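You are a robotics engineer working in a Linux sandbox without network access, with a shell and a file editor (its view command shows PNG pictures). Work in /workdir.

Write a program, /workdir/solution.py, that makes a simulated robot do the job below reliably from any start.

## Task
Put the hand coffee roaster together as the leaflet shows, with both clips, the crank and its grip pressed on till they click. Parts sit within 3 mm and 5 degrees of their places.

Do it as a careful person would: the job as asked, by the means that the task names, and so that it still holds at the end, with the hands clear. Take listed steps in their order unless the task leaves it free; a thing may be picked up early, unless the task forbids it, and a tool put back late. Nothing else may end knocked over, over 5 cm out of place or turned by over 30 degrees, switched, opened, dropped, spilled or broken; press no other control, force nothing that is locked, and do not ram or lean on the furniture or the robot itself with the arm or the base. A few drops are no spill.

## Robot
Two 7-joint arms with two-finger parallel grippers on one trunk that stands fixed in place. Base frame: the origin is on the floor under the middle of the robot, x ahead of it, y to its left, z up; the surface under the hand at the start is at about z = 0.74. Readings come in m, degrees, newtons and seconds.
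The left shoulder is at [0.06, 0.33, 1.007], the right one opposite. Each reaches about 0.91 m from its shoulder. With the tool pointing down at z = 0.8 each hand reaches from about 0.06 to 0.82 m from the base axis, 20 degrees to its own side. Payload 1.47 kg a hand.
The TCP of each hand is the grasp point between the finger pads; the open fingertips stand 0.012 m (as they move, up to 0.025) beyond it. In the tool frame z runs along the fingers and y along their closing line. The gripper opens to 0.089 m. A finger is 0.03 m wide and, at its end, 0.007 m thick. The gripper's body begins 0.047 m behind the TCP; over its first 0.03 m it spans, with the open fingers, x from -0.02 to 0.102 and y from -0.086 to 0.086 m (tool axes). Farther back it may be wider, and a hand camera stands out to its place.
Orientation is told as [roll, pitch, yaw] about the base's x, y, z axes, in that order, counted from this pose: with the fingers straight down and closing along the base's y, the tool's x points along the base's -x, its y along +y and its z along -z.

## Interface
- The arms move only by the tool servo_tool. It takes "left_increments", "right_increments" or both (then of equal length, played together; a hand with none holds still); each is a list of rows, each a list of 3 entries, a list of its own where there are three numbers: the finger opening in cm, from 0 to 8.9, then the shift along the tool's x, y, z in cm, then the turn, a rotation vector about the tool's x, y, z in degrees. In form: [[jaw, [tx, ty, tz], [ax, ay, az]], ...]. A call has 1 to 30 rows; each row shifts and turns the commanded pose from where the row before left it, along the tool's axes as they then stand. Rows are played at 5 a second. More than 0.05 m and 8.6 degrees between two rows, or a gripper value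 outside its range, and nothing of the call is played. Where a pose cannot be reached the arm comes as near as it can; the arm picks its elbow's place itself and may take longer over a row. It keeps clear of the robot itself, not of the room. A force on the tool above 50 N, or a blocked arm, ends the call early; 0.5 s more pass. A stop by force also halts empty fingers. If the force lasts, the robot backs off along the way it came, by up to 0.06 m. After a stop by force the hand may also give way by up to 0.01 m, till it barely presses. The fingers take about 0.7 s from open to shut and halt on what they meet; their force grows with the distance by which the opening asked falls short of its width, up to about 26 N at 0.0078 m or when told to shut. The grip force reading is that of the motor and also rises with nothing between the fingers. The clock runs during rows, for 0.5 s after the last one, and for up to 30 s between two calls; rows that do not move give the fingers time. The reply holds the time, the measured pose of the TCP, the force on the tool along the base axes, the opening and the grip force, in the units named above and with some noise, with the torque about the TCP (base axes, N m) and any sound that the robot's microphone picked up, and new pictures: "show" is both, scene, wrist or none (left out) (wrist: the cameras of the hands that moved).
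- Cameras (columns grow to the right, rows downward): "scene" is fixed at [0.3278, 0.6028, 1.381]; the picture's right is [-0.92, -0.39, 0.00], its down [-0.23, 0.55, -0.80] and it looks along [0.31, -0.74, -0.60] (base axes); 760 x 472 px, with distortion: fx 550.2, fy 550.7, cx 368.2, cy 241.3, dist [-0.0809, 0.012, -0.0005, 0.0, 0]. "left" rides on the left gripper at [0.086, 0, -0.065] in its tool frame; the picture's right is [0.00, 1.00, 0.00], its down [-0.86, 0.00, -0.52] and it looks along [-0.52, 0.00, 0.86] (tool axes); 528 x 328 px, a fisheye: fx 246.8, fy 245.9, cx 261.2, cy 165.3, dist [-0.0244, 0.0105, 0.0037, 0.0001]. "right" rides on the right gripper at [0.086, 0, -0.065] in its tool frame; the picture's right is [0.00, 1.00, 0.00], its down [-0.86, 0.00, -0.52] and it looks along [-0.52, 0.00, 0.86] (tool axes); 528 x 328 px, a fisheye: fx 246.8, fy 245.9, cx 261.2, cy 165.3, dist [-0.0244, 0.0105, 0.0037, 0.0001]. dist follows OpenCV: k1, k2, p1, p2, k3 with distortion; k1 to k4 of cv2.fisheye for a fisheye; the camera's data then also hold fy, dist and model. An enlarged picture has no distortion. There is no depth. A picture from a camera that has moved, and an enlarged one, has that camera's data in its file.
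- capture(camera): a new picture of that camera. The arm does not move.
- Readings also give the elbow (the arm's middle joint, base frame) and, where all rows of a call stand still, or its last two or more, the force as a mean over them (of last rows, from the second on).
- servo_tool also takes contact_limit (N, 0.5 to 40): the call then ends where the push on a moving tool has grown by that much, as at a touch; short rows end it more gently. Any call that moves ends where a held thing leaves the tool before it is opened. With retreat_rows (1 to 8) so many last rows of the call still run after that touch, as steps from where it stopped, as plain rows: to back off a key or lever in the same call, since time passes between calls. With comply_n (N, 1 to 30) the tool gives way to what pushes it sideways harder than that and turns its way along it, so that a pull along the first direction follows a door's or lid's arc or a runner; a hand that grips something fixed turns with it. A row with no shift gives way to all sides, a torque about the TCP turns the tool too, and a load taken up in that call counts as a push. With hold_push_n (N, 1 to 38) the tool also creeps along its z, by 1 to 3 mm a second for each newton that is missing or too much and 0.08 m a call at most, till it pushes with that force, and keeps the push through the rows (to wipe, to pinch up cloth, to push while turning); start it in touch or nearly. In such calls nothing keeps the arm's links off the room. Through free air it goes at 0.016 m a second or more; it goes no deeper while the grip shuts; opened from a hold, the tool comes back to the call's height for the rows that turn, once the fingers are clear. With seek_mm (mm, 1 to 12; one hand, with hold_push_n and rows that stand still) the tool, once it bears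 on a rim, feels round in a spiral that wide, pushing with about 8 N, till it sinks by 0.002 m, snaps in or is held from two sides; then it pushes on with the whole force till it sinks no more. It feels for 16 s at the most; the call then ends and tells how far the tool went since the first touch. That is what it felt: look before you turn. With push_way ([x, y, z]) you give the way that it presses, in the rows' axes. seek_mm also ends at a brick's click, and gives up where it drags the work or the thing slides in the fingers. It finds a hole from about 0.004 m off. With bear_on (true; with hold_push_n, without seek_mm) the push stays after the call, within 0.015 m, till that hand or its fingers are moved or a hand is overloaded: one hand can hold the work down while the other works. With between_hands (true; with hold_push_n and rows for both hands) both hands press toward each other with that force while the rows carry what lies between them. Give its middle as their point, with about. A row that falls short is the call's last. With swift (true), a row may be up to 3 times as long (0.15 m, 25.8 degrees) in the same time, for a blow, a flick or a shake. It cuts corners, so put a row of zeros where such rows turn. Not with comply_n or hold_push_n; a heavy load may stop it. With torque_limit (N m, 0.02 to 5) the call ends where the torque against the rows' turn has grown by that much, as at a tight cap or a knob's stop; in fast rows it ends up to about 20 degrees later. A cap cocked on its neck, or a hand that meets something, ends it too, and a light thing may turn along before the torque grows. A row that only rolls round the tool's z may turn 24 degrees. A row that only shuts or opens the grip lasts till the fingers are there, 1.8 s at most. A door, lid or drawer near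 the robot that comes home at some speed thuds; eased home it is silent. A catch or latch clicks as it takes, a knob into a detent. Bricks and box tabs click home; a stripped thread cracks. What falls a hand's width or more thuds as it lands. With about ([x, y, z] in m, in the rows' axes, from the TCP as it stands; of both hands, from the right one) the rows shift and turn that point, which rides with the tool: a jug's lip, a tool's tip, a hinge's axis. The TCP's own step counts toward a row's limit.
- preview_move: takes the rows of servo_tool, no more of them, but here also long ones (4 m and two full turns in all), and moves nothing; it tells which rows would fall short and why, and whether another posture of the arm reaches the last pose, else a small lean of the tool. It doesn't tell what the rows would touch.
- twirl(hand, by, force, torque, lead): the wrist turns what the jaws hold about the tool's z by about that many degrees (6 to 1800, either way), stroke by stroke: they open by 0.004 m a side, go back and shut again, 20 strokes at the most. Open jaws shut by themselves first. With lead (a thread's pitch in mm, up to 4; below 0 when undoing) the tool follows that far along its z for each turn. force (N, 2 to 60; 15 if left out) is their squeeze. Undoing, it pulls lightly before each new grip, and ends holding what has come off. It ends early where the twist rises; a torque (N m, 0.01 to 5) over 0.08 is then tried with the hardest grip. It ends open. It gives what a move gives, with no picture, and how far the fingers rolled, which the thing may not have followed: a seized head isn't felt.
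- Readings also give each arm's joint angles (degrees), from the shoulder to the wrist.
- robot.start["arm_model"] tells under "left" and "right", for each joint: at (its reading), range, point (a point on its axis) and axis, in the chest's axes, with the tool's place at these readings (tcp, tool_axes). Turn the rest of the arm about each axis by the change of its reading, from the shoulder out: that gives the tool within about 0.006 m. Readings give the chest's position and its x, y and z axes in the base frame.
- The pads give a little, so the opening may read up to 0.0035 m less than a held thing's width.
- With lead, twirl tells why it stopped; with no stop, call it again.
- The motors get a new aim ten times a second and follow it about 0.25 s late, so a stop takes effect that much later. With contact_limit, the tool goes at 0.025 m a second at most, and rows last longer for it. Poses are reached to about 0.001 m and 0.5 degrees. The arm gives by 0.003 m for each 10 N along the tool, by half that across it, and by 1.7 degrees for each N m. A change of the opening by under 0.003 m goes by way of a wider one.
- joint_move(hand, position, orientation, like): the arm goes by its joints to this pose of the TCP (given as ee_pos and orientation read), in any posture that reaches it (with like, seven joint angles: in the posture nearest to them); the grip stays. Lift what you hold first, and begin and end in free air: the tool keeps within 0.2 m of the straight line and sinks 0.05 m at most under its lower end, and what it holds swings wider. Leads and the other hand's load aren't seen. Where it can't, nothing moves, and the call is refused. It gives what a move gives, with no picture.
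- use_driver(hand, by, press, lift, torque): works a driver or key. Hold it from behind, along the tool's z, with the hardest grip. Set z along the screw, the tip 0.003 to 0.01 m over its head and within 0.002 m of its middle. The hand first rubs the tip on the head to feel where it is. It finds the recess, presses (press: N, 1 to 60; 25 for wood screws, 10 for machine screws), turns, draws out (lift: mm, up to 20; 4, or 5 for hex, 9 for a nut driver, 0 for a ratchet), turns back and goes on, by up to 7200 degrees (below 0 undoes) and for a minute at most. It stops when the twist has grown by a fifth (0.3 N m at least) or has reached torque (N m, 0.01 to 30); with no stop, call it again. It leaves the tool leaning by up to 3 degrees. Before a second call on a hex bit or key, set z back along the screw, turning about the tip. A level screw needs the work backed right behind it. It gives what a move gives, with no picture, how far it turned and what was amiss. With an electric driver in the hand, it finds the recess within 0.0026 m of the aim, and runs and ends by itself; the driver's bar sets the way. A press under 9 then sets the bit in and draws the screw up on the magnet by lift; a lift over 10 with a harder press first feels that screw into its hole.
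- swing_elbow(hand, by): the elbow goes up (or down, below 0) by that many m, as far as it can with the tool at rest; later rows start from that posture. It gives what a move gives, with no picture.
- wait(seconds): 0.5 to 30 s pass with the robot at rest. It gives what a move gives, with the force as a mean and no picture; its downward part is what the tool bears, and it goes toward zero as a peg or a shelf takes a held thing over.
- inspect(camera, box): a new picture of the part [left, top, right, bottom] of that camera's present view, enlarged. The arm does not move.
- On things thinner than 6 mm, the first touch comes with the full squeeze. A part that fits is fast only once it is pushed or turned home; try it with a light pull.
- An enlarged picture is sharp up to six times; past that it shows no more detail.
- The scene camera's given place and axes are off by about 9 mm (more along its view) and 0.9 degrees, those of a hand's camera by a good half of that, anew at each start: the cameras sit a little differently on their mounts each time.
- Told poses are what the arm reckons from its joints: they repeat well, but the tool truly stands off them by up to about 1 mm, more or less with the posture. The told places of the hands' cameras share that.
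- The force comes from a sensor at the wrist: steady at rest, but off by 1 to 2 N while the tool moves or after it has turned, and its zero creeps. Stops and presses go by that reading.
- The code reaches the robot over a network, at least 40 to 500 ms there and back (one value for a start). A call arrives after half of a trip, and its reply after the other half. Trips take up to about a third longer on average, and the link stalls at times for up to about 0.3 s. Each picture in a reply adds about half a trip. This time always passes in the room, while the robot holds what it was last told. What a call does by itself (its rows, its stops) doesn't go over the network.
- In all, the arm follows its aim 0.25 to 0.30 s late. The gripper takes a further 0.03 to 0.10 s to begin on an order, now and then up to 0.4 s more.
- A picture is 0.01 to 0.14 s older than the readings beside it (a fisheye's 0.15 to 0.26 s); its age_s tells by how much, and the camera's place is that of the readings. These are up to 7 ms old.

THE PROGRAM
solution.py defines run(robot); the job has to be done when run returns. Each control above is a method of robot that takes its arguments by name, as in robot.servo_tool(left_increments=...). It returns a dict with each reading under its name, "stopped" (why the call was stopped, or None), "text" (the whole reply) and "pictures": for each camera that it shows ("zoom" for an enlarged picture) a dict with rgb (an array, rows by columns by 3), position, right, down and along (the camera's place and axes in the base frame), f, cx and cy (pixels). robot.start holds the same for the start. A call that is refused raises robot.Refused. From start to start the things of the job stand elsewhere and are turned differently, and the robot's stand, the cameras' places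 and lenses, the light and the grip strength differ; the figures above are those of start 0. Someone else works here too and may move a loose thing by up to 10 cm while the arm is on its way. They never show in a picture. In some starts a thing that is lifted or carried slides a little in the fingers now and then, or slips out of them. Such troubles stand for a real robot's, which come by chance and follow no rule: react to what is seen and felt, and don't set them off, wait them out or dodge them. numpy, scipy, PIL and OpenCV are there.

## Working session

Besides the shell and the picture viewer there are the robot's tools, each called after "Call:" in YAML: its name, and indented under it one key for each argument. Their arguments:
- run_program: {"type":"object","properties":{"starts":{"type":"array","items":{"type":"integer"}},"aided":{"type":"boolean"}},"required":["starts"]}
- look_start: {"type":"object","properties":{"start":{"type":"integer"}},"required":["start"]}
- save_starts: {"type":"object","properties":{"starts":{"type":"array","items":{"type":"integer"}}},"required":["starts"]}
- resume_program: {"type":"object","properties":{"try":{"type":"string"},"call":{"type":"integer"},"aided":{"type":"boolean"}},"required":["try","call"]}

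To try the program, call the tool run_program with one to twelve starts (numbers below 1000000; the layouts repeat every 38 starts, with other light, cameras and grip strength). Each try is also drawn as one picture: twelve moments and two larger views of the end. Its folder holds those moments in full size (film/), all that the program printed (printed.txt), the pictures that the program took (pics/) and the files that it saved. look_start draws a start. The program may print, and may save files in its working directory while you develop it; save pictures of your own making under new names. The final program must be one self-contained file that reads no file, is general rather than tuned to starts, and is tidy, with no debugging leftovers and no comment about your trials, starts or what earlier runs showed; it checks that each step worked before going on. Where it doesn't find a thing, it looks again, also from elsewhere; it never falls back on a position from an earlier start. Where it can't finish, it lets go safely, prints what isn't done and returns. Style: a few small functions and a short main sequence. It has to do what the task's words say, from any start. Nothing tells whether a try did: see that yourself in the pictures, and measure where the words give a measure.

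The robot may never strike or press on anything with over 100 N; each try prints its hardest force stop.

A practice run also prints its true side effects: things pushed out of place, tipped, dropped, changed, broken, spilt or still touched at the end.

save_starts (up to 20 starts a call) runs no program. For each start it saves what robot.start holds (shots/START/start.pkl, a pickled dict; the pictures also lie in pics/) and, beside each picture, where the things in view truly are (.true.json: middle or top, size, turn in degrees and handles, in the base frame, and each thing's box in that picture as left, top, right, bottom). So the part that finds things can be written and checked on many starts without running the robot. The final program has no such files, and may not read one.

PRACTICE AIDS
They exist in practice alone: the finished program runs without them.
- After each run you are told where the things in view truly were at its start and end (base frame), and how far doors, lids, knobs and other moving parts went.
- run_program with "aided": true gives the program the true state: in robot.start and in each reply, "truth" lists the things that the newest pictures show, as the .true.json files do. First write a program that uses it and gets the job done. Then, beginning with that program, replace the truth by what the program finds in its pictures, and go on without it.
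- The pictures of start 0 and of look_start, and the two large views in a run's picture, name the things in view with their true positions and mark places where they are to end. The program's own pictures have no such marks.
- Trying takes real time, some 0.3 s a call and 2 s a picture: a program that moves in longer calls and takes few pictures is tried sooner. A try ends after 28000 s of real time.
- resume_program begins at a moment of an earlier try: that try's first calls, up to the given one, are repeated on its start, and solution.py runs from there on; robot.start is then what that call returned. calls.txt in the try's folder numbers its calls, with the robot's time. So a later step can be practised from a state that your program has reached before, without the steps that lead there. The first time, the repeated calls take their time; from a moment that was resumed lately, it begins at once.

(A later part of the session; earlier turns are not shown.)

Call:
run_program:
  starts: [0,2,5,6,9,10,11,12,13,15,16,17]
  aided: true

```text
start 0: the program ran to its end; ended at 1701 s after 517 calls; force stops 0; side effects: none; picture: runs/016_start0/film.png
truly, at the start (base frame, m): iron roaster base middle [0.61, -0.096, 0.754], turned 91.0 degrees; chaff pan middle [0.746, -0.062, 0.751], turned -22.0 degrees; brass burner cup middle [0.472, -0.098, 0.754], turned -12.0 degrees; felt wick pad middle [0.528, 0.187, 0.748], turned 85.0 degrees; black flame ring middle [0.551, 0.097, 0.747], turned 18.0 degrees; snuffer lid middle [0.869, 0.187, 0.751], turned 18.0 degrees; copper wind shield middle [0.648, 0.056, 0.772], turned -59.0 degrees; red drum stand middle [0.713, 0.095, 0.802], turned -59.0 degrees; brass bearing block middle [0.569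, -0.345, 0.748], turned -121.0 degrees; copper wind shield middle [0.68, 0.075, 0.772], turned -59.0 degrees; red drum stand middle [0.746, 0.114, 0.802], turned -59.0 degrees; brass bearing block middle [0.472, 0.027, 0.748], turned 167.0 degrees; pierced steel drum middle [0.775, -0.262, 0.773], turned 164.0 degrees; black keeper clip middle [0.516, -0.23, 0.749], turned -34.0 degrees; black keeper clip middle [0.681, -0.359, 0.749], turned 55.0 degrees; roaster crank middle [0.387, -0.085, 0.753], turned 52.0 degrees
truly, at the end (base frame, m): iron roaster base middle [0.56, -0.03, 0.754], turned -90.0 degrees; chaff pan middle [0.56, -0.03, 0.761], turned 90.0 degrees; brass burner cup middle [0.56, -0.03, 0.768], turned -16.0 degrees; felt wick pad middle [0.56, -0.031, 0.766], turned 57.0 degrees; black flame ring middle [0.56, -0.03, 0.783], turned -4.0 degrees; snuffer lid middle [0.96, 0.161, 0.751], turned -24.0 degrees; copper wind shield middle [0.648, 0.056, 0.772], turned -59.0 degrees; red drum stand middle [0.713, 0.095, 0.802], turned -59.0 degrees; brass bearing block middle [0.569, -0.345, 0.748], turned -121.0 degrees; copper wind shield middle [0.68, 0.075, 0.772], turned -59.0 degrees; red drum stand middle [0.746, 0.114, 0.802], turned -59.0 degrees; brass bearing block middle [0.472, 0.027, 0.748], turned 167.0 degrees; pierced steel drum middle [0.775, -0.262, 0.773], turned 164.0 degrees; black keeper clip middle [0.516, -0.23, 0.749], turned -34.0 degrees; black keeper clip middle [0.681, -0.359, 0.749], turned 55.0 degrees; roaster crank middle [0.387, -0.085, 0.753], turned 52.0 degrees
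154 the chaff pan has slipped out of the fingers
206 the burner cup has slipped out of the fingers
282 the flame ring has slipped out of the fingers
313 the snuffer lid has slipped out of the fingers
336 the fingers do not get at the snuffer lid
358 the fingers do not get at the snuffer lid
380 the fingers do not get at the snuffer lid
402 the fingers do not get at the snuffer lid
424 the fingers do not get at the snuffer lid
446 the fingers do not get at the snuffer lid
468 the fingers do not get at the snuffer lid
490 the fingers do not get at the snuffer lid
512 the fingers do not get at the snuffer lid
Stopped, as the fingers do not get at the snuffer lid. Not fitted: snuffer lid, stand, stand, wind shield, wind shield, bearing block, bearing block, drum, clip, clip, crank, grip

start 2: the program ran to its end; ended at 2451 s after 926 calls; force stops 0; side effects: none; picture: runs/016_start2/film.png
truly, at the start (base frame, m): iron roaster base middle [0.633, 0.041, 0.754], turned 177.0 degrees; chaff pan middle [0.794, -0.005, 0.751], turned -12.0 degrees; brass burner cup middle [0.493, 0.057, 0.754], turned -175.0 degrees; felt wick pad middle [0.692, 0.127, 0.748], turned 79.0 degrees; black flame ring middle [0.511, 0.323, 0.747], turned 36.0 degrees; snuffer lid middle [0.587, 0.331, 0.751], turned 86.0 degrees; copper wind shield middle [0.643, 0.24, 0.772], turned -98.0 degrees; red drum stand middle [0.718, 0.229, 0.802], turned -98.0 degrees; brass bearing block middle [0.499, 0.202, 0.748], turned -19.0 degrees; copper wind shield middle [0.68, 0.234, 0.772], turned -98.0 degrees; red drum stand middle [0.756, 0.223, 0.802], turned -98.0 degrees; brass bearing block middle [0.699, -0.151, 0.748], turned -119.0 degrees; pierced steel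 drum middle [0.791, -0.159, 0.773], turned 158.0 degrees; black keeper clip middle [0.579, -0.171, 0.749], turned 53.0 degrees; black keeper clip middle [0.44, -0.137, 0.749], turned -3.0 degrees; roaster crank middle [0.666, -0.1, 0.753], turned -176.0 degrees
truly, at the end (base frame, m): iron roaster base middle [0.56, -0.011, 0.754], turned -110.0 degrees; chaff pan middle [0.56, -0.011, 0.761], turned -110.0 degrees; brass burner cup middle [0.559, -0.011, 0.768], turned -165.0 degrees; felt wick pad middle [0.558, -0.012, 0.766], turned 1.0 degrees; black flame ring middle [0.559, -0.012, 0.783], turned -3.0 degrees; snuffer lid middle [0.559, -0.012, 0.794], turned 51.0 degrees; copper wind shield middle [0.593, -0.023, 0.776], turned 70.0 degrees; red drum stand middle [0.581, 0.047, 0.806], turned -20.0 degrees; brass bearing block middle [0.58, 0.048, 0.846], turned -20.0 degrees; copper wind shield middle [0.526, 0.0, 0.776], turned -110.0 degrees; red drum stand middle [0.539, -0.07, 0.806], turned 160.0 degrees; brass bearing block middle [0.539, -0.07, 0.846], turned -20.0 degrees; pierced steel drum middle [0.557, -0.018, 0.847], turned 160.0 degrees; black keeper clip middle [0.539, -0.07, 0.863], turned 160.0 degrees; black keeper clip middle [0.581, 0.047, 0.863], turned 160.0 degrees; roaster crank middle [0.529, -0.096, 0.829], turned -17.0 degrees
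201 the wick has slipped out of the fingers
254 the flame ring has slipped out of the fingers
330 the stand has slipped out of the fingers
426 the wind shield has slipped out of the fingers
683 the clip has slipped out of the fingers
739 the crank has slipped out of the fingers
858 the grip has slipped out of the fingers

start 5: the program ran to its end; ended at 1850 s after 774 calls; force stops 0; side effects: none; picture: runs/016_start5/film.png
truly, at the start (base frame, m): iron roaster base middle [0.466, 0.103, 0.754], turned 60.0 degrees; chaff pan middle [0.694, 0.044, 0.751], turned 74.0 degrees; brass burner cup middle [0.5, -0.095, 0.754], turned 50.0 degrees; felt wick pad middle [0.669, 0.297, 0.748], turned 3.0 degrees; black flame ring middle [0.544, 0.245, 0.747], turned -115.0 degrees; snuffer lid middle [0.628, 0.243, 0.751], turned 4.0 degrees; copper wind shield middle [0.686, 0.199, 0.772], turned -88.0 degrees; red drum stand middle [0.762, 0.201, 0.802], turned -88.0 degrees; brass bearing block middle [0.44, -0.186, 0.748], turned -158.0 degrees; copper wind shield middle [0.724, 0.2, 0.772], turned -88.0 degrees; red drum stand middle [0.8, 0.202, 0.802], turned -88.0 degrees; brass bearing block middle [0.567, -0.2, 0.748], turned -171.0 degrees; pierced steel drum middle [0.755, -0.144, 0.773], turned -174.0 degrees; black keeper clip middle [0.619, 0.12, 0.749], turned 65.0 degrees; black keeper clip middle [0.504, -0.026, 0.749], turned 89.0 degrees; roaster crank middle [0.662, -0.103, 0.753], turned -43.0 degrees
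truly, at the end (base frame, m): iron roaster base middle [0.42, 0.05, 0.754], turned -100.0 degrees; chaff pan middle [0.421, 0.05, 0.761], turned 80.0 degrees; brass burner cup middle [0.42, 0.05, 0.768], turned 176.0 degrees; felt wick pad middle [0.421, 0.05, 0.766], turned -37.0 degrees; black flame ring middle [0.42, 0.05, 0.783], turned -141.0 degrees; snuffer lid middle [0.42, 0.05, 0.794], turned -21.0 degrees; copper wind shield middle [0.454, 0.044, 0.776], turned -100.0 degrees; red drum stand middle [0.431, 0.111, 0.806], turned 170.0 degrees; brass bearing block middle [0.43, 0.112, 0.846], turned 170.0 degrees; copper wind shield middle [0.385, 0.056, 0.776], turned 80.0 degrees; red drum stand middle [0.409, -0.011, 0.806], turned 170.0 degrees; brass bearing block middle [0.409, -0.011, 0.846], turned -10.0 degrees; pierced steel drum middle [0.418, 0.043, 0.847], turned 170.0 degrees; black keeper clip middle [0.409, -0.011, 0.863], turned -9.0 degrees; black keeper clip middle [0.431, 0.112, 0.863], turned -9.0 degrees; roaster crank middle [0.404, -0.038, 0.829], turned 0.0 degrees
172 the burner cup is not where it was
351 the wind shield has slipped out of the fingers
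412 the bearing block has slipped out of the fingers
466 the bearing block has slipped out of the fingers
580 the clip has slipped out of the fingers

start 6: the program ran to its end; ended at 3017 s after 1092 calls; force stops 0; side effects: none; picture: runs/016_start6/film.png
truly, at the start (base frame, m): iron roaster base middle [0.538, -0.102, 0.754], turned -91.0 degrees; chaff pan middle [0.365, 0.083, 0.751], turned 129.0 degrees; brass burner cup middle [0.509, 0.085, 0.754], turned 148.0 degrees; felt wick pad middle [0.584, 0.096, 0.748], turned 9.0 degrees; black flame ring middle [0.801, 0.182, 0.747], turned -87.0 degrees; snuffer lid middle [0.662, 0.16, 0.751], turned -161.0 degrees; copper wind shield middle [0.639, 0.062, 0.772], turned -86.0 degrees; red drum stand middle [0.715, 0.067, 0.802], turned -86.0 degrees; brass bearing block middle [0.566, -0.241, 0.748], turned 129.0 degrees; copper wind shield middle [0.677, 0.065, 0.772], turned -86.0 degrees; red drum stand middle [0.753, 0.07, 0.802], turned -86.0 degrees; brass bearing block middle [0.431, -0.13, 0.748], turned 25.0 degrees; pierced steel drum middle [0.682, -0.294, 0.773], turned -141.0 degrees; black keeper clip middle [0.333, -0.105, 0.749], turned -164.0 degrees; black keeper clip middle [0.428, -0.05, 0.749], turned -100.0 degrees; roaster crank middle [0.696, -0.092, 0.753], turned -113.0 degrees
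truly, at the end (base frame, m): iron roaster base middle [0.538, -0.102, 0.754], turned -91.0 degrees; chaff pan middle [0.538, -0.102, 0.761], turned 89.0 degrees; brass burner cup middle [0.537, -0.102, 0.768], turned 135.0 degrees; felt wick pad middle [0.538, -0.103, 0.766], turned -8.0 degrees; black flame ring middle [0.537, -0.103, 0.783], turned -86.0 degrees; snuffer lid middle [0.537, -0.104, 0.794], turned 168.0 degrees; copper wind shield middle [0.574, -0.104, 0.776], turned -91.0 degrees; red drum stand middle [0.54, -0.04, 0.806], turned 179.0 degrees; brass bearing block middle [0.537, -0.164, 0.846], turned -1.0 degrees; copper wind shield middle [0.504, -0.101, 0.776], turned -91.0 degrees; red drum stand middle [0.537, -0.164, 0.806], turned 179.0 degrees; brass bearing block middle [0.54, -0.039, 0.846], turned 179.0 degrees; pierced steel drum middle [0.539, -0.11, 0.847], turned 179.0 degrees; black keeper clip middle [0.54, -0.04, 0.863], turned 180.0 degrees; black keeper clip middle [0.537, -0.165, 0.863], turned 180.0 degrees; roaster crank middle [0.536, -0.193, 0.829], turned 176.0 degrees
183 the fingers hold 0 mm instead of 44 mm
208 the burner cup has slipped out of the fingers
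284 the flame ring has slipped out of the fingers
407 the wind shield has slipped out of the fingers
438 the bearing block has slipped out of the fingers
468 the bearing block has slipped out of the fingers
521 the bearing block has slipped out of the fingers
572 the left hand does not get to its place
574 the left hand does not get to its place
649 the clip has slipped out of the fingers
698 the crank has slipped out of the fingers
793 the grip has slipped out of the fingers

start 9: the program ran to its end; ended at 2502 s after 964 calls; force stops 0; side effects: none; picture: runs/016_start9/film.png
truly, at the start (base frame, m): iron roaster base middle [0.538, 0.038, 0.754], turned -80.0 degrees; chaff pan middle [0.668, 0.049, 0.751], turned 87.0 degrees; brass burner cup middle [0.337, -0.038, 0.754], turned 108.0 degrees; felt wick pad middle [0.549, 0.261, 0.748], turned 64.0 degrees; black flame ring middle [0.537, 0.171, 0.747], turned 64.0 degrees; snuffer lid middle [0.741, 0.017, 0.751], turned 133.0 degrees; copper wind shield middle [0.616, 0.254, 0.772], turned -107.0 degrees; red drum stand middle [0.689, 0.232, 0.802], turned -107.0 degrees; brass bearing block middle [0.523, -0.1, 0.748], turned 68.0 degrees; copper wind shield middle [0.653, 0.243, 0.772], turned -107.0 degrees; red drum stand middle [0.725, 0.22, 0.802], turned -107.0 degrees; brass bearing block middle [0.433, 0.07, 0.748], turned 6.0 degrees; pierced steel drum middle [0.718, -0.104, 0.773], turned -176.0 degrees; black keeper clip middle [0.611, -0.13, 0.749], turned -15.0 degrees; black keeper clip middle [0.392, -0.071, 0.749], turned 81.0 degrees; roaster crank middle [0.392, -0.152, 0.753], turned 10.0 degrees
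truly, at the end (base frame, m): iron roaster base middle [0.538, 0.038, 0.754], turned -80.0 degrees; chaff pan middle [0.538, 0.038, 0.761], turned 100.0 degrees; brass burner cup middle [0.538, 0.038, 0.768], turned 178.0 degrees; felt wick pad middle [0.538, 0.038, 0.766], turned 44.0 degrees; black flame ring middle [0.538, 0.037, 0.783], turned 43.0 degrees; snuffer lid middle [0.539, 0.038, 0.794], turned 67.0 degrees; copper wind shield middle [0.573, 0.044, 0.776], turned -80.0 degrees; red drum stand middle [0.528, 0.1, 0.806], turned -170.0 degrees; brass bearing block middle [0.549, -0.023, 0.846], turned -170.0 degrees; copper wind shield middle [0.503, 0.032, 0.776], turned 99.0 degrees; red drum stand middle [0.549, -0.023, 0.806], turned -170.0 degrees; brass bearing block middle [0.528, 0.1, 0.846], turned 10.0 degrees; pierced steel drum middle [0.54, 0.031, 0.847], turned -170.0 degrees; black keeper clip middle [0.549, -0.023, 0.863], turned 9.0 degrees; black keeper clip middle [0.528, 0.1, 0.863], turned 9.0 degrees; roaster crank middle [0.554, -0.05, 0.829], turned -171.0 degrees
302 the stand has slipped out of the fingers
417 the fingers met something on their way
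677 the grip is not where it was
the drum may stay 2 mm off the middle

start 10: the program ran to its end; ended at 1868 s after 759 calls; force stops 0; side effects: none; picture: runs/016_start10/film.png
truly, at the start (base frame, m): iron roaster base middle [0.561, -0.066, 0.754], turned -96.0 degrees; chaff pan middle [0.664, -0.037, 0.751], turned -91.0 degrees; brass burner cup middle [0.397, 0.053, 0.754], turned -112.0 degrees; felt wick pad middle [0.437, -0.107, 0.748], turned -173.0 degrees; black flame ring middle [0.447, -0.042, 0.747], turned -15.0 degrees; snuffer lid middle [0.837, 0.206, 0.751], turned -153.0 degrees; copper wind shield middle [0.555, 0.186, 0.772], turned -100.0 degrees; red drum stand middle [0.629, 0.173, 0.802], turned -100.0 degrees; brass bearing block middle [0.681, 0.046, 0.748], turned 95.0 degrees; copper wind shield middle [0.592, 0.179, 0.772], turned -100.0 degrees; red drum stand middle [0.667, 0.166, 0.802], turned -100.0 degrees; brass bearing block middle [0.529, -0.217, 0.748], turned 177.0 degrees; pierced steel drum middle [0.73, -0.219, 0.773], turned 180.0 degrees; black keeper clip middle [0.641, -0.181, 0.749], turned -178.0 degrees; black keeper clip middle [0.446, -0.294, 0.749], turned 164.0 degrees; roaster crank middle [0.735, 0.042, 0.753], turned 124.0 degrees
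truly, at the end (base frame, m): iron roaster base middle [0.561, -0.066, 0.754], turned -96.0 degrees; chaff pan middle [0.562, -0.066, 0.761], turned -96.0 degrees; brass burner cup middle [0.563, -0.066, 0.768], turned -73.0 degrees; felt wick pad middle [0.562, -0.065, 0.766], turned 178.0 degrees; black flame ring middle [0.562, -0.065, 0.783], turned -23.0 degrees; snuffer lid middle [0.562, -0.066, 0.794], turned 142.0 degrees; copper wind shield middle [0.597, -0.07, 0.776], turned -97.0 degrees; red drum stand middle [0.569, -0.003, 0.806], turned 174.0 degrees; brass bearing block middle [0.555, -0.127, 0.846], turned -6.0 degrees; copper wind shield middle [0.526, -0.061, 0.776], turned -96.0 degrees; red drum stand middle [0.555, -0.127, 0.806], turned 174.0 degrees; brass bearing block middle [0.568, -0.002, 0.846], turned 174.0 degrees; pierced steel drum middle [0.56, -0.073, 0.847], turned 174.0 degrees; black keeper clip middle [0.555, -0.128, 0.863], turned 173.0 degrees; black keeper clip middle [0.569, -0.002, 0.863], turned 174.0 degrees; roaster crank middle [0.551, -0.155, 0.829], turned 29.0 degrees
198 the flame ring has slipped out of the fingers
250 the stand has slipped out of the fingers
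490 the crank has slipped out of the fingers
526 the fingers do not get at the crank

start 11: the program ran to its end; ended at 1560 s after 647 calls; force stops 0; side effects: none; picture: runs/016_start11/film.png
truly, at the start (base frame, m): iron roaster base middle [0.57, 0.044, 0.754], turned -89.0 degrees; chaff pan middle [0.671, 0.052, 0.751], turned -89.0 degrees; brass burner cup middle [0.461, 0.227, 0.754], turned -109.0 degrees; felt wick pad middle [0.309, 0.159, 0.748], turned -6.0 degrees; black flame ring middle [0.454, 0.338, 0.747], turned 94.0 degrees; snuffer lid middle [0.468, -0.035, 0.751], turned -103.0 degrees; copper wind shield middle [0.63, 0.261, 0.772], turned -92.0 degrees; red drum stand middle [0.706, 0.259, 0.802], turned -92.0 degrees; brass bearing block middle [0.548, 0.169, 0.748], turned 138.0 degrees; copper wind shield middle [0.668, 0.26, 0.772], turned -92.0 degrees; red drum stand middle [0.744, 0.258, 0.802], turned -92.0 degrees; brass bearing block middle [0.411, 0.128, 0.748], turned -36.0 degrees; pierced steel drum middle [0.698, -0.158, 0.773], turned -153.0 degrees; black keeper clip middle [0.757, 0.046, 0.749], turned -101.0 degrees; black keeper clip middle [0.583, -0.202, 0.749], turned -170.0 degrees; roaster crank middle [0.577, -0.11, 0.753], turned 90.0 degrees
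truly, at the end (base frame, m): iron roaster base middle [0.57, 0.044, 0.754], turned -89.0 degrees; chaff pan middle [0.57, 0.044, 0.761], turned -88.0 degrees; brass burner cup middle [0.57, 0.044, 0.768], turned -32.0 degrees; felt wick pad middle [0.569, 0.044, 0.766], turned -32.0 degrees; black flame ring middle [0.57, 0.045, 0.783], turned 65.0 degrees; snuffer lid middle [0.57, 0.044, 0.794], turned -87.0 degrees; copper wind shield middle [0.605, 0.045, 0.776], turned -89.0 degrees; red drum stand middle [0.569, 0.107, 0.806], turned -179.0 degrees; brass bearing block middle [0.571, -0.018, 0.846], turned 1.0 degrees; copper wind shield middle [0.536, 0.043, 0.776], turned -89.0 degrees; red drum stand middle [0.572, -0.018, 0.806], turned 1.0 degrees; brass bearing block middle [0.569, 0.108, 0.846], turned 1.0 degrees; pierced steel drum middle [0.57, 0.037, 0.847], turned -179.0 degrees; black keeper clip middle [0.572, -0.018, 0.863], turned -179.0 degrees; black keeper clip middle [0.569, 0.108, 0.863], turned -179.0 degrees; roaster crank middle [0.571, -0.046, 0.829], turned 177.0 degrees
144 the chaff pan has slipped out of the fingers
217 the wick has slipped out of the fingers
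372 the wind shield does not sit well
398 the bearing block has slipped out of the fingers

start 12: the program ran to its end; ended at 1552 s after 702 calls; force stops 0; side effects: none; picture: runs/016_start12/film.png
truly, at the start (base frame, m): iron roaster base middle [0.578, -0.011, 0.754], turned -4.0 degrees; chaff pan middle [0.715, 0.043, 0.751], turned 95.0 degrees; brass burner cup middle [0.391, 0.246, 0.754], turned -63.0 degrees; felt wick pad middle [0.692, 0.328, 0.748], turned 101.0 degrees; black flame ring middle [0.581, 0.105, 0.747], turned 45.0 degrees; snuffer lid middle [0.478, 0.288, 0.751], turned 109.0 degrees; copper wind shield middle [0.655, 0.192, 0.772], turned -86.0 degrees; red drum stand middle [0.731, 0.198, 0.802], turned -86.0 degrees; brass bearing block middle [0.572, 0.188, 0.748], turned 95.0 degrees; copper wind shield middle [0.693, 0.195, 0.772], turned -86.0 degrees; red drum stand middle [0.769, 0.2, 0.802], turned -86.0 degrees; brass bearing block middle [0.691, -0.151, 0.748], turned 164.0 degrees; pierced steel drum middle [0.775, -0.137, 0.773], turned -173.0 degrees; black keeper clip middle [0.597, -0.246, 0.749], turned -162.0 degrees; black keeper clip middle [0.441, -0.022, 0.749], turned 170.0 degrees; roaster crank middle [0.473, -0.186, 0.753], turned 71.0 degrees
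truly, at the end (base frame, m): iron roaster base middle [0.549, -0.04, 0.754], turned -100.0 degrees; chaff pan middle [0.55, -0.04, 0.761], turned 80.0 degrees; brass burner cup middle [0.55, -0.04, 0.768], turned 18.0 degrees; felt wick pad middle [0.55, -0.04, 0.766], turned 63.0 degrees; black flame ring middle [0.55, -0.04, 0.783], turned 34.0 degrees; snuffer lid middle [0.55, -0.039, 0.794], turned -43.0 degrees; copper wind shield middle [0.583, -0.046, 0.776], turned -100.0 degrees; red drum stand middle [0.56, 0.021, 0.806], turned 170.0 degrees; brass bearing block middle [0.56, 0.022, 0.846], turned 171.0 degrees; copper wind shield middle [0.515, -0.034, 0.776], turned -100.0 degrees; red drum stand middle [0.539, -0.101, 0.806], turned 170.0 degrees; brass bearing block middle [0.54, -0.101, 0.846], turned 170.0 degrees; pierced steel drum middle [0.549, -0.047, 0.847], turned 171.0 degrees; black keeper clip middle [0.539, -0.101, 0.863], turned 170.0 degrees; black keeper clip middle [0.56, 0.022, 0.863], turned 171.0 degrees; roaster crank middle [0.535, -0.128, 0.829], turned 165.0 degrees
243 the flame ring has slipped out of the fingers
297 the snuffer lid has slipped out of the fingers
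569 the clip has slipped out of the fingers

start 13: the program ran to its end; ended at 2881 s after 1174 calls; force stops 0; side effects: none; picture: runs/016_start13/film.png
truly, at the start (base frame, m): iron roaster base middle [0.39, 0.046, 0.754], turned 52.0 degrees; chaff pan middle [0.581, -0.006, 0.751], turned -30.0 degrees; brass burner cup middle [0.606, 0.119, 0.754], turned 136.0 degrees; felt wick pad middle [0.532, 0.289, 0.748], turned -147.0 degrees; black flame ring middle [0.383, 0.188, 0.747], turned -66.0 degrees; snuffer lid middle [0.5, 0.23, 0.751], turned 23.0 degrees; copper wind shield middle [0.634, 0.25, 0.772], turned -88.0 degrees; red drum stand middle [0.71, 0.253, 0.802], turned -88.0 degrees; brass bearing block middle [0.461, -0.098, 0.748], turned 72.0 degrees; copper wind shield middle [0.672, 0.251, 0.772], turned -88.0 degrees; red drum stand middle [0.748, 0.254, 0.802], turned -88.0 degrees; brass bearing block middle [0.392, -0.124, 0.748], turned 86.0 degrees; pierced steel drum middle [0.617, -0.175, 0.773], turned 178.0 degrees; black keeper clip middle [0.471, -0.206, 0.749], turned 155.0 degrees; black keeper clip middle [0.766, -0.214, 0.749], turned 49.0 degrees; roaster crank middle [0.694, 0.095, 0.753], turned 68.0 degrees
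truly, at the end (base frame, m): iron roaster base middle [0.44, 0.04, 0.754], turned -100.0 degrees; chaff pan middle [0.441, 0.041, 0.761], turned -100.0 degrees; brass burner cup middle [0.441, 0.042, 0.768], turned -147.0 degrees; felt wick pad middle [0.441, 0.042, 0.766], turned 146.0 degrees; black flame ring middle [0.441, 0.042, 0.783], turned -93.0 degrees; snuffer lid middle [0.441, 0.043, 0.794], turned -5.0 degrees; copper wind shield middle [0.475, 0.033, 0.776], turned -100.0 degrees; red drum stand middle [0.451, 0.102, 0.806], turned 170.0 degrees; brass bearing block middle [0.428, -0.021, 0.846], turned 170.0 degrees; copper wind shield middle [0.405, 0.047, 0.776], turned -100.0 degrees; red drum stand middle [0.429, -0.021, 0.806], turned 170.0 degrees; brass bearing block middle [0.451, 0.103, 0.846], turned 170.0 degrees; pierced steel drum middle [0.438, 0.034, 0.847], turned 170.0 degrees; black keeper clip middle [0.451, 0.103, 0.863], turned 169.0 degrees; black keeper clip middle [0.429, -0.021, 0.863], turned 170.0 degrees; roaster crank middle [0.423, -0.047, 0.829], turned 138.0 degrees
146 the chaff pan has slipped out of the fingers
219 the wick has slipped out of the fingers
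293 the wick stops 8 mm short of its seat
442 the stand stops 17 mm short of its seat
474 the stand has slipped out of the fingers
566 the wind shield has slipped out of the fingers
626 the bearing block has slipped out of the fingers
679 the bearing block has slipped out of the fingers
the drum may stay 3 mm off the middle
900 the grip has slipped out of the fingers
936 the grip has slipped out of the fingers
the drum may stay 2 mm off the middle

start 15: the program ran to its end; ended at 2320 s after 902 calls; force stops 0; side effects: none; picture: runs/016_start15/film.png
truly, at the start (base frame, m): iron roaster base middle [0.544, -0.221, 0.754], turned -93.0 degrees; chaff pan middle [0.597, -0.054, 0.751], turned -84.0 degrees; brass burner cup middle [0.495, 0.162, 0.754], turned 130.0 degrees; felt wick pad middle [0.706, -0.123, 0.748], turned 55.0 degrees; black flame ring middle [0.363, 0.015, 0.747], turned -7.0 degrees; snuffer lid middle [0.515, 0.082, 0.751], turned -102.0 degrees; copper wind shield middle [0.625, 0.101, 0.772], turned -85.0 degrees; red drum stand middle [0.701, 0.107, 0.802], turned -85.0 degrees; brass bearing block middle [0.648, -0.256, 0.748], turned 175.0 degrees; copper wind shield middle [0.663, 0.104, 0.772], turned -85.0 degrees; red drum stand middle [0.739, 0.11, 0.802], turned -85.0 degrees; brass bearing block middle [0.414, -0.209, 0.748], turned -74.0 degrees; pierced steel drum middle [0.739, -0.293, 0.773], turned 177.0 degrees; black keeper clip middle [0.596, -0.35, 0.749], turned -96.0 degrees; black keeper clip middle [0.657, -0.189, 0.749], turned -172.0 degrees; roaster crank middle [0.447, -0.308, 0.753], turned -31.0 degrees
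truly, at the end (base frame, m): iron roaster base middle [0.439, -0.041, 0.754], turned -100.0 degrees; chaff pan middle [0.439, -0.04, 0.761], turned -100.0 degrees; brass burner cup middle [0.439, -0.041, 0.768], turned 147.0 degrees; black flame ring middle [0.439, -0.041, 0.783], turned -16.0 degrees; snuffer lid middle [0.439, -0.041, 0.794], turned -111.0 degrees; copper wind shield middle [0.474, -0.046, 0.776], turned -100.0 degrees; red drum stand middle [0.45, 0.02, 0.806], turned 170.0 degrees; brass bearing block middle [0.428, -0.102, 0.846], turned 170.0 degrees; copper wind shield middle [0.404, -0.034, 0.776], turned -100.0 degrees; red drum stand middle [0.428, -0.102, 0.806], turned 170.0 degrees; brass bearing block middle [0.45, 0.021, 0.846], turned -10.0 degrees; pierced steel drum middle [0.438, -0.048, 0.847], turned 170.0 degrees; black keeper clip middle [0.45, 0.021, 0.863], turned -9.0 degrees; black keeper clip middle [0.428, -0.103, 0.863], turned 170.0 degrees; roaster crank middle [0.423, -0.13, 0.829], turned 168.0 degrees; wooden crank grip middle [0.421, -0.142, 0.809], turned -10.0 degrees
190 the burner cup has slipped out of the fingers
334 the stand has slipped out of the fingers
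364 the wind shield has slipped out of the fingers
428 the fingers hold 14 mm instead of 52 mm
507 the wind shield is not where it was
532 the wind shield has slipped out of the fingers
597 the fingers hold 0 mm instead of 15 mm
745 the crank has slipped out of the fingers

start 16: the program ran to its end; ended at 1815 s after 803 calls; force stops 0; side effects: none; picture: runs/016_start16/film.png
truly, at the start (base frame, m): iron roaster base middle [0.495, -0.022, 0.754], turned -78.0 degrees; chaff pan middle [0.663, -0.055, 0.751], turned -161.0 degrees; brass burner cup middle [0.624, 0.102, 0.754], turned 101.0 degrees; felt wick pad middle [0.469, 0.114, 0.748], turned -35.0 degrees; black flame ring middle [0.382, 0.242, 0.747], turned -71.0 degrees; snuffer lid middle [0.498, 0.178, 0.751], turned 160.0 degrees; copper wind shield middle [0.619, 0.201, 0.772], turned -79.0 degrees; red drum stand middle [0.693, 0.215, 0.802], turned -79.0 degrees; brass bearing block middle [0.606, -0.248, 0.748], turned 170.0 degrees; copper wind shield middle [0.656, 0.208, 0.772], turned -79.0 degrees; red drum stand middle [0.73, 0.223, 0.802], turned -79.0 degrees; brass bearing block middle [0.372, -0.067, 0.748], turned 92.0 degrees; pierced steel drum middle [0.73, -0.235, 0.773], turned 158.0 degrees; black keeper clip middle [0.735, 0.078, 0.749], turned 166.0 degrees; black keeper clip middle [0.431, -0.2, 0.749], turned -172.0 degrees; roaster crank middle [0.761, -0.065, 0.753], turned -79.0 degrees
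truly, at the end (base frame, m): iron roaster base middle [0.495, -0.022, 0.754], turned -78.0 degrees; chaff pan middle [0.495, -0.022, 0.761], turned -79.0 degrees; brass burner cup middle [0.495, -0.022, 0.768], turned 23.0 degrees; felt wick pad middle [0.495, -0.023, 0.766], turned -52.0 degrees; black flame ring middle [0.495, -0.023, 0.783], turned -117.0 degrees; snuffer lid middle [0.495, -0.023, 0.794], turned 142.0 degrees; copper wind shield middle [0.53, -0.015, 0.776], turned -78.0 degrees; red drum stand middle [0.482, 0.038, 0.806], turned 12.0 degrees; brass bearing block middle [0.507, -0.083, 0.846], turned -168.0 degrees; copper wind shield middle [0.46, -0.03, 0.776], turned -78.0 degrees; red drum stand middle [0.507, -0.083, 0.806], turned -168.0 degrees; brass bearing block middle [0.481, 0.039, 0.846], turned -168.0 degrees; pierced steel drum middle [0.495, -0.03, 0.847], turned -168.0 degrees; black keeper clip middle [0.507, -0.083, 0.863], turned 12.0 degrees; black keeper clip middle [0.482, 0.039, 0.863], turned -169.0 degrees; roaster crank middle [0.512, -0.111, 0.829], turned 14.0 degrees
206 the flame ring has slipped out of the fingers
371 the wind shield stops 20 mm short of its seat
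403 the wind shield has slipped out of the fingers
526 the clip has slipped out of the fingers
583 the crank has slipped out of the fingers

start 17: the program ran to its end; ended at 1697 s after 619 calls; force stops 0; side effects: none; picture: runs/016_start17/film.png
truly, at the start (base frame, m): iron roaster base middle [0.593, -0.148, 0.754], turned 87.0 degrees; chaff pan middle [0.718, -0.085, 0.751], turned -80.0 degrees; brass burner cup middle [0.49, 0.095, 0.754], turned -40.0 degrees; felt wick pad middle [0.647, 0.189, 0.748], turned -110.0 degrees; black flame ring middle [0.405, -0.026, 0.747], turned -2.0 degrees; snuffer lid middle [0.565, 0.127, 0.751], turned -143.0 degrees; copper wind shield middle [0.638, 0.09, 0.772], turned -90.0 degrees; red drum stand middle [0.714, 0.09, 0.802], turned -90.0 degrees; brass bearing block middle [0.497, -0.223, 0.748], turned -82.0 degrees; copper wind shield middle [0.676, 0.09, 0.772], turned -90.0 degrees; red drum stand middle [0.752, 0.09, 0.802], turned -90.0 degrees; brass bearing block middle [0.707, -0.179, 0.748], turned 128.0 degrees; pierced steel drum middle [0.715, -0.333, 0.773], turned -176.0 degrees; black keeper clip middle [0.447, -0.139, 0.749], turned 13.0 degrees; black keeper clip middle [0.587, 0.036, 0.749], turned 74.0 degrees; roaster crank middle [0.547, -0.303, 0.753], turned -72.0 degrees
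truly, at the end (base frame, m): iron roaster base middle [0.491, -0.021, 0.754], turned -100.0 degrees; chaff pan middle [0.491, -0.021, 0.761], turned -100.0 degrees; brass burner cup middle [0.49, -0.021, 0.768], turned -140.0 degrees; felt wick pad middle [0.491, -0.02, 0.766], turned -174.0 degrees; black flame ring middle [0.49, -0.02, 0.783], turned -11.0 degrees; snuffer lid middle [0.49, -0.02, 0.794], turned -169.0 degrees; copper wind shield middle [0.527, -0.028, 0.776], turned -100.0 degrees; red drum stand middle [0.502, 0.04, 0.806], turned 170.0 degrees; brass bearing block middle [0.509, -0.066, 0.779], turned 81.0 degrees; copper wind shield middle [0.456, -0.014, 0.776], turned -100.0 degrees; red drum stand middle [0.48, -0.082, 0.806], turned 170.0 degrees; brass bearing block middle [0.707, -0.179, 0.748], turned 128.0 degrees; pierced steel drum middle [0.715, -0.333, 0.773], turned -176.0 degrees; black keeper clip middle [0.447, -0.139, 0.749], turned 13.0 degrees; black keeper clip middle [0.587, 0.036, 0.749], turned 74.0 degrees; roaster crank middle [0.547, -0.303, 0.753], turned -72.0 degrees
126 the left hand does not get to its place
253 the wick has slipped out of the fingers
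452 the bearing block has slipped out of the fingers
472 the fingers do not get at the bearing block
490 the fingers do not get at the bearing block
508 the fingers do not get at the bearing block
526 the fingers do not get at the bearing block
544 the fingers do not get at the bearing block
562 the fingers do not get at the bearing block
580 the fingers do not get at the bearing block
598 the fingers do not get at the bearing block
616 the fingers do not get at the bearing block
Stopped, as the fingers do not get at the bearing block. Not fitted: bearing block, bearing block, drum, clip, clip, crank, grip
```

```bash
cd /workdir; python3 judge.py 016; grep -h -E "HANDOVER|SHOVE|SETDOWN" runs/016_start*/log.txt | grep -v "SETDOWN base" | cut -c1-140; for s in 0 2 5 6 9 10 11 12 13 15 16 17; do tail -1 runs/016_start$s/log.txt; done
```

```text
 0 pan 0.0 cup 0.0 pad 1.1 ring 0.0 lid 445.4! stand 165.5! stand 203.3! shiel 100.9! shiel 134.9! block 271.5! block 131.8! drum 318.7! clip 184.0! clip 314.3! crank 192.4!
 2 pan 0.0 cup 1.0 pad 2.3 ring 1.4 lid 1.5 stand 0.3 stand 0.8 shiel 0.3 shiel 1.3 block 1.4 block 0.8 drum 1.2 clip 0.9 clip 0.6 crank 0.7
 5 pan 1.0 cup 0.0 pad 1.1 ring 0.0 lid 0.5 stand 0.2 stand 0.2 shiel 0.9 shiel 0.2 block 1.2 block 0.2 drum 1.6 clip 0.6 clip 1.1 crank 1.8
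 6 pan 0.0 cup 1.0 pad 1.1 ring 1.4 lid 2.3 stand 0.9 stand 0.1 shiel 1.5 shiel 1.4 block 0.1 block 1.4 drum 1.3 clip 1.0 clip 1.1 crank 0.4
 9 pan 0.0 cup 0.0 pad 0.5 ring 1.0 lid 1.1 stand 1.2 stand 0.2 shiel 0.2 shiel 0.2 block 0.2 block 1.2 drum 1.6 clip 0.6 clip 1.3 crank 1.8
10 pan 1.0 cup 2.0 pad 1.5 ring 1.4 lid 1.1 stand 2.0 stand 0.8 shiel 0.8 shiel 1.3 block 0.8 block 2.4 drum 1.7 clip 0.8 clip 2.8! crank 1.8
11 pan 0.0 cup 0.0 pad 1.1 ring 1.0 lid 0.5 stand 1.0 stand 0.9 shiel 0.5 shiel 1.4 block 0.1 block 2.0 drum 1.7 clip 1.0 clip 2.1 crank 1.3
12 pan 1.0 cup 1.0 pad 1.1 ring 1.0 lid 1.5 stand 0.2 stand 0.8 shiel 0.9 shiel 0.9 block 1.0 block 1.8 drum 2.2 clip 0.9 clip 1.1 crank 2.6!
13 pan 1.4 cup 2.2 pad 2.3 ring 2.2 lid 3.2! stand 1.0 stand 0.2 shiel 0.9 shiel 0.9 block 1.2 block 2.0 drum 2.6! clip 2.0 clip 0.6 crank 3.0!
15 pan 1.0 cup 0.0 pad 1.1 ring 0.0 lid 0.5 stand 0.2 stand 0.2 shiel 1.2 shiel 0.9 block 0.2 block 1.0 drum 1.6 clip 1.1 clip 1.1 crank 0.8
16 pan 0.0 cup 0.0 pad 1.1 ring 1.0 lid 1.1 stand 0.7 stand 1.0 shiel 0.5 shiel 0.7 block 1.0 block 1.2 drum 1.9 clip 1.1 clip 0.6 crank 2.0
17 pan 0.0 cup 1.0 pad 1.1 ring 1.4 lid 1.5 stand 0.2 stand 0.2 shiel 1.4 shiel 0.9 block 74.7! block 265.4! drum 385.2! clip 131.3! clip 142.0! crank 218.8!
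[489 t=1050 cpu=203]   SETDOWN crank [407.5 -12.5 740. ] tilt 0
[333 t=815 cpu=192]   HANDOVER snuffer lid left 29.8 15.9
[293 t=695 cpu=145]   SETDOWN wick [471.6 132.7 757.2] tilt 89
[497 t=1102 cpu=217]   HANDOVER stand right 72.0 8.0
[385 t=1019 cpu=195]   SHOVE wind shield left [666.5 181.  778.8] [ 0.1 -0.2 -1. ] [-54.  -44.5  -0. ]
[401 t=1079 cpu=216]   SHOVE wind shield right [568.8 -46.4 757.5] [-0.1  0.  -1. ] [-20.3  67.   -0. ]
[421 t=1156 cpu=237]   HANDOVER wind shield right 51.6 3.0
[449 t=1245 cpu=259]   HANDOVER wind shield right 51.6 3.0
[582 t=1255 cpu=237]   SETDOWN crank [392.5 112.5 740. ] tilt 0
[639 t=1441 cpu=296]   SETDOWN crank [344.  -31.  751.7] tilt 22
[353 t=901 cpu=174]   HANDOVER stand left 8.0 8.0
[447 t=1126 cpu=214]   SHOVE wind shield right [ 587.7 -109.9  762.9] [-0.2  0.3 -0.9] [46.2 52.6 -0. ]
[465 t=1198 cpu=234]   SHOVE wind shield right [ 595.2 -111.6  759.8] [-0.2  0.1 -1. ] [45.4 53.3 -0. ]
[483 t=1263 cpu=253]   SHOVE wind shield right [602.4 -76.5 760.9] [-0.4  0.2 -0.9] [51.3 47.6  0. ]
[502 t=1337 cpu=273]   SHOVE wind shield right [604.1 -72.6 761. ] [-0.3 -0.1 -0.9] [49.3 49.7  0. ]
[520 t=1402 cpu=291]   HANDOVER wind shield left 51.6 3.0
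[773 t=2059 cpu=437]   SETDOWN crank [405.3 -10.2 744.4] tilt 14
[371 t=852 cpu=155]   HANDOVER wind shield left 51.6 3.0
[504 t=1213 cpu=226]   SETDOWN bearing block [ 458.2 -120.   743.8] tilt 14
[600 t=1447 cpu=276]   HANDOVER clip right 44.0 44.0
[547 t=1376 cpu=272]   HANDOVER bearing block right 15.0 15.0
[572 t=1445 cpu=273]   SETDOWN bearing block [ 531.7 -198.4  755.5] tilt 179
[697 t=1744 cpu=320]   SETDOWN crank [420.   17.7 740. ] tilt 0
[715 t=1792 cpu=337]   HANDOVER crank left 55 20
[930 t=2518 cpu=603]   SETDOWN grip [424.4  49.5 751. ] tilt 90
[322 t=784 cpu=152]   HANDOVER stand left 43.6 8.0
[596 t=1359 cpu=213]   SETDOWN crank [387.5  12.5 740. ] tilt 0
[513 t=1701 cpu=852] END
[919 t=2451 cpu=492] END
[770 t=1850 cpu=301] END
[1084 t=3016 cpu=742] END
[963 t=2502 cpu=502] END
[756 t=1868 cpu=443] END
[646 t=1560 cpu=256] END
[699 t=1552 cpu=284] END
[1168 t=2881 cpu=605] END
[897 t=2320 cpu=378] END
[799 t=1815 cpu=332] END
[617 t=1697 cpu=459] END
```

```bash
cd /workdir && cat judge.py; grep -h -E "centre_drum" runs/016_start13/log.txt runs/016_start9/log.txt runs/016_start12/log.txt runs/016_start10/log.txt| cut -c1-170; grep -E "astray|TRUE" runs/016_start13/log.txt | sed -n '16,60p' | cut -c1-150
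```

```text
import pickle,sys,glob,numpy as np
# judge.py run-prefix : final true offsets of each part from its place (aided runs)
NOM={'chaff pan':[(0,0,21)],'brass burner cup':[(0,0,28)],'felt wick pad':[(0,0,25.5)],'black flame ring':[(0,0,43)],'snuffer lid':[(0,0,54.5)],
'red drum stand':[(62,0,66),(-62,0,66)],'copper wind shield':[(0,35.4,36),(0,-35.4,36)],'brass bearing block':[(62,0,106),(-62,0,106)],'pierced steel drum':[(8.7,0,107)],
'black keeper clip':[(62,0,122.5),(-62,0,122.5)],'roaster crank':[(91.2,0,89)]}
def last(T,k): n=T[k][-1][0];return [x for x in T[k] if x[0]==n]
for d in sorted(glob.glob(f'/workdir/runs/{sys.argv[1]}_start*'),key=lambda d:int(d.split('start')[-1])):
    try: T=pickle.load(open(d+'/truth.pkl','rb'))
    except Exception: continue
    row=[]
    for k,ps in NOM.items():
        for n,c,y,t in last(T,k) if k in T else []:
            b=[x for x in T['iron roaster base'] if x[0]<=n][-1];a=np.radians(b[2]);v=1000*(np.array(c)-b[1])
            r=np.array([v[0]*np.cos(a)+v[1]*np.sin(a),-v[0]*np.sin(a)+v[1]*np.cos(a),1000*c[2]-740]);e=min((r-p for p in ps),key=np.linalg.norm)
            row.append(f"{k.split()[-1][:5]} {np.linalg.norm(e):.1f}"+('!' if np.linalg.norm(e)>2.5 else ''))
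    print(d.split('start')[-1].rjust(2),' '.join(row))
[832 t=1874 cpu=329]   REG 230 centre_drum drum 1 moved [0.7 2.7 0.1 0.  0.  0. ] at [437.8  35.6 847.4] sup 0.40
[848 t=1911 cpu=330]   REG 232 centre_drum drum 1 moved [ 0.7  2.6  1.   0.   0.  -0. ] at [438.   35.4 848.3] sup 0.56
[864 t=1948 cpu=332]   REG 234 centre_drum drum 1 moved [0.7 2.6 1.2 0.  0.  0. ] at [438.   35.2 848.5] sup 0.65
[880 t=1986 cpu=333]   REG 236 centre_drum drum 1 moved [0.8 2.9 1.4 0.  0.  0. ] at [437.9  35.1 848.7] sup 0.64
[1108 t=2739 cpu=602]   REG 279 centre_drum drum 1 moved [1.3 2.9 0.7 0.  0.  0. ] at [438.2  35.6 848.3] sup 0.47
[1124 t=2776 cpu=603]   REG 281 centre_drum drum 1 moved [0.9 2.6 1.1 0.  0.  0. ] at [437.7  34.9 848.7] sup 0.70
[1140 t=2814 cpu=604]   REG 283 centre_drum drum 1 moved [0.7 2.2 0.9 0.  0.  0. ] at [437.8  34.7 848.5] sup 0.63
[1156 t=2850 cpu=605]   REG 285 centre_drum drum 1 moved [0.6 1.9 0.9 0.  0.  0. ] at [437.8  34.3 848.6] sup 0.61
[639 t=1455 cpu=218]   REG 200 centre_drum drum 1 moved [-0.3  2.6  1.3  0.   0.  -0. ] at [540.1  31.3 847.9] sup 0.62
[656 t=1498 cpu=219]   REG 202 centre_drum drum 1 moved [-0.2  1.5  1.4  0.   0.  -0. ] at [540.8  30.2 848. ] sup 0.63
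[673 t=1541 cpu=220]   REG 204 centre_drum drum 1 moved [ 0.   1.5  1.3  0.   0.  -0. ] at [541.1  30.2 847.9] sup 0.63
[900 t=2340 cpu=498]   REG 302 centre_drum drum 1 moved [-0.7  5.4  1.3  0.   0.  -0. ] at [540.1  34.2 848.2] sup 0.65
[917 t=2384 cpu=499]   REG 304 centre_drum drum 1 moved [-0.1  2.6  1.2  0.   0.  -0. ] at [541.   31.4 848.1] sup 0.64
[934 t=2426 cpu=500]   REG 306 centre_drum drum 1 moved [-0.1  2.1  1.3  0.   0.   0. ] at [540.8  31.  848.2] sup 0.63
[951 t=2469 cpu=502]   REG 308 centre_drum drum 1 moved [0.  1.8 1.2 0.  0.  0. ] at [541.   30.6 848. ] sup 0.62
[658 t=1457 cpu=278]   REG 193 centre_drum drum 1 moved [ 1.9  0.4  0.5  0.   0.  -0. ] at [547.3 -47.8 847. ] sup 0.46
[698 t=1548 cpu=284]   REG 200 centre_drum drum 1 moved [2.4 1.  0.5 0.  0.  0. ] at [547.8 -47.5 846.9] sup 0.50
[680 t=1686 cpu=434]   REG 206 centre_drum drum 1 moved [1.3 2.8 0.2 0.  0.  0. ] at [561.6 -72.5 846.9] sup 0.63
[696 t=1723 cpu=435]   REG 208 centre_drum drum 1 moved [ 0.1 -0.2  0.7  0.   0.  -0. ] at [560.8 -75.3 847.5] sup 0.65
[738 t=1823 cpu=442]   REG 215 centre_drum drum 1 moved [ 0.6  2.7  0.3  0.   0.  -0. ] at [561.3 -72.8 847.1] sup 0.63
[755 t=1863 cpu=443]   REG 217 centre_drum drum 1 moved [-0.2  0.8  0.9  0.   0.  -0. ] at [560.7 -74.5 847.6] sup 0.63
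[104 t=297 cpu=81]   TRUE clip minus believed [-0.1 -0.6  0.7] tilt 0 yaw 49 49
[155 t=420 cpu=88]   TRUE base minus believed [-0.8 -1.5 -0.6] tilt 0 yaw -100 -100
[167 t=454 cpu=108]   TRUE chaff pan minus believed [-0.3 -1.  -0.3] tilt 0 yaw -37 -37
[188 t=501 cpu=112]   astray [0.2 0.9 0. ]
[188 t=501 cpu=112]   TRUE chaff pan minus believed [-0.5 -0.8 -0.7] tilt 0 yaw -100 -100
[210 t=537 cpu=116]   astray [-0.2  0.4  0. ]
[210 t=537 cpu=116]   TRUE burner cup minus believed [-0.2 -1.4 -0.7] tilt 0 yaw -144 -100
[227 t=574 cpu=118]   TRUE base minus believed [-0.6 -1.4 -0.6] tilt 0 yaw -100 -100
[239 t=606 cpu=136]   TRUE wick minus believed [ 0.  -1.4 -0.2] tilt 90 yaw 174 -6
[305 t=727 cpu=146]   TRUE base minus believed [-0.7 -1.4 -0.6] tilt 0 yaw -100 -100
[317 t=759 cpu=164]   TRUE wick minus believed [ 0.3 -1.  -0.6] tilt 90 yaw 175 -8
[344 t=817 cpu=169]   astray [-0.7  0.5  0. ]
[344 t=817 cpu=169]   TRUE wick minus believed [ 0.6 -2.2 -0.1] tilt 0 yaw 148 -100
[366 t=852 cpu=173]   astray [-0.2  0.9  0. ]
[366 t=852 cpu=173]   TRUE flame ring minus believed [ 0.5 -2.3 -0.6] tilt 0 yaw -91 -100
[388 t=886 cpu=178]   astray [0.3 0.7 0. ]
[388 t=886 cpu=178]   TRUE snuffer lid minus believed [ 0.7 -1.9 -1. ] tilt 0 yaw -2 -100
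[449 t=980 cpu=193]   TRUE base minus believed [-0.6 -0.1  0.7] tilt 0 yaw -100 -100
[465 t=1013 cpu=197]   astray [-0.5  0.5  0. ]
[465 t=1013 cpu=197]   TRUE stand minus believed [ 0.7 -0.5  0.7] tilt 0 yaw 170 -10
[482 t=1052 cpu=200]   TRUE base minus believed [-0.5 -1.5 -0.1] tilt 0 yaw -100 -100
[497 t=1102 cpu=216]   TRUE stand minus believed [-0.4 -0.8 -1. ] tilt 93 yaw -7 -7
[517 t=1155 cpu=217]   TRUE stand minus believed [ 0.4 -1.2 -1.5] tilt 30 yaw 34 -146
[532 t=1183 cpu=221]   astray [ 0.6 -0.3  0. ]
[532 t=1183 cpu=221]   TRUE stand minus believed [ 0.1 -1.3 -0.2] tilt 0 yaw 170 -10
[557 t=1229 cpu=227]   astray [0.1 0.7 0. ]
[557 t=1229 cpu=227]   TRUE wind shield minus believed [-0.3 -0.9  0. ] tilt 0 yaw -100 -100
[574 t=1264 cpu=230]   TRUE base minus believed [-0.6 -1.6 -0.2] tilt 0 yaw -100 -100
[586 t=1301 cpu=249]   TRUE wind shield minus believed [ 4.2 -0.6 -3. ] tilt 2 yaw -88 -87
[617 t=1357 cpu=256]   astray [-0.3  0.2  0. ]
[617 t=1357 cpu=256]   TRUE wind shield minus believed [-0.6 -0.7 -0. ] tilt 0 yaw -100 -100
[634 t=1396 cpu=259]   TRUE base minus believed [-0.3 -1.7 -0.4] tilt 0 yaw -100 -100
[647 t=1434 cpu=275]   TRUE bearing block minus believed [ 0.5 -0.2  0.4] tilt 0 yaw 49 -131
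[671 t=1490 cpu=278]   astray [-0.8  0.5  0. ]
[671 t=1490 cpu=278]   TRUE bearing block minus believed [ 0.5 -0.8 -0. ] tilt 0 yaw 170 -10
[687 t=1526 cpu=281]   TRUE base minus believed [-0.4 -1.7 -0.6] tilt 0 yaw -100 -100
[700 t=1565 cpu=300]   TRUE bearing block minus believed [-0.1 -0.   0.4] tilt 0 yaw 66 -114
[723 t=1622 cpu=305]   astray [0.2 0.  0. ]
[723 t=1622 cpu=305]   TRUE bearing block minus believed [ 0.1 -0.2 -0.2] tilt 0 yaw 170 -10
[747 t=1682 cpu=315]   astray [-0.2  0.3  0. ]
[747 t=1682 cpu=315]   TRUE drum minus believed [ 0.2 -0.4 -0.3] tilt 0 yaw -100 -100
[769 t=1729 cpu=319]   astray [-0.5  0.5  0. ]
[769 t=1729 cpu=319]   TRUE clip minus believed [ 0.6 -2.   0.3] tilt 0 yaw 169 -11
[789 t=1769 cpu=323]   astray [ 0.6 -0.3  0. ]
[789 t=1769 cpu=323]   TRUE clip minus believed [0.6 0.1 0.3] tilt 0 yaw 170 -11
```

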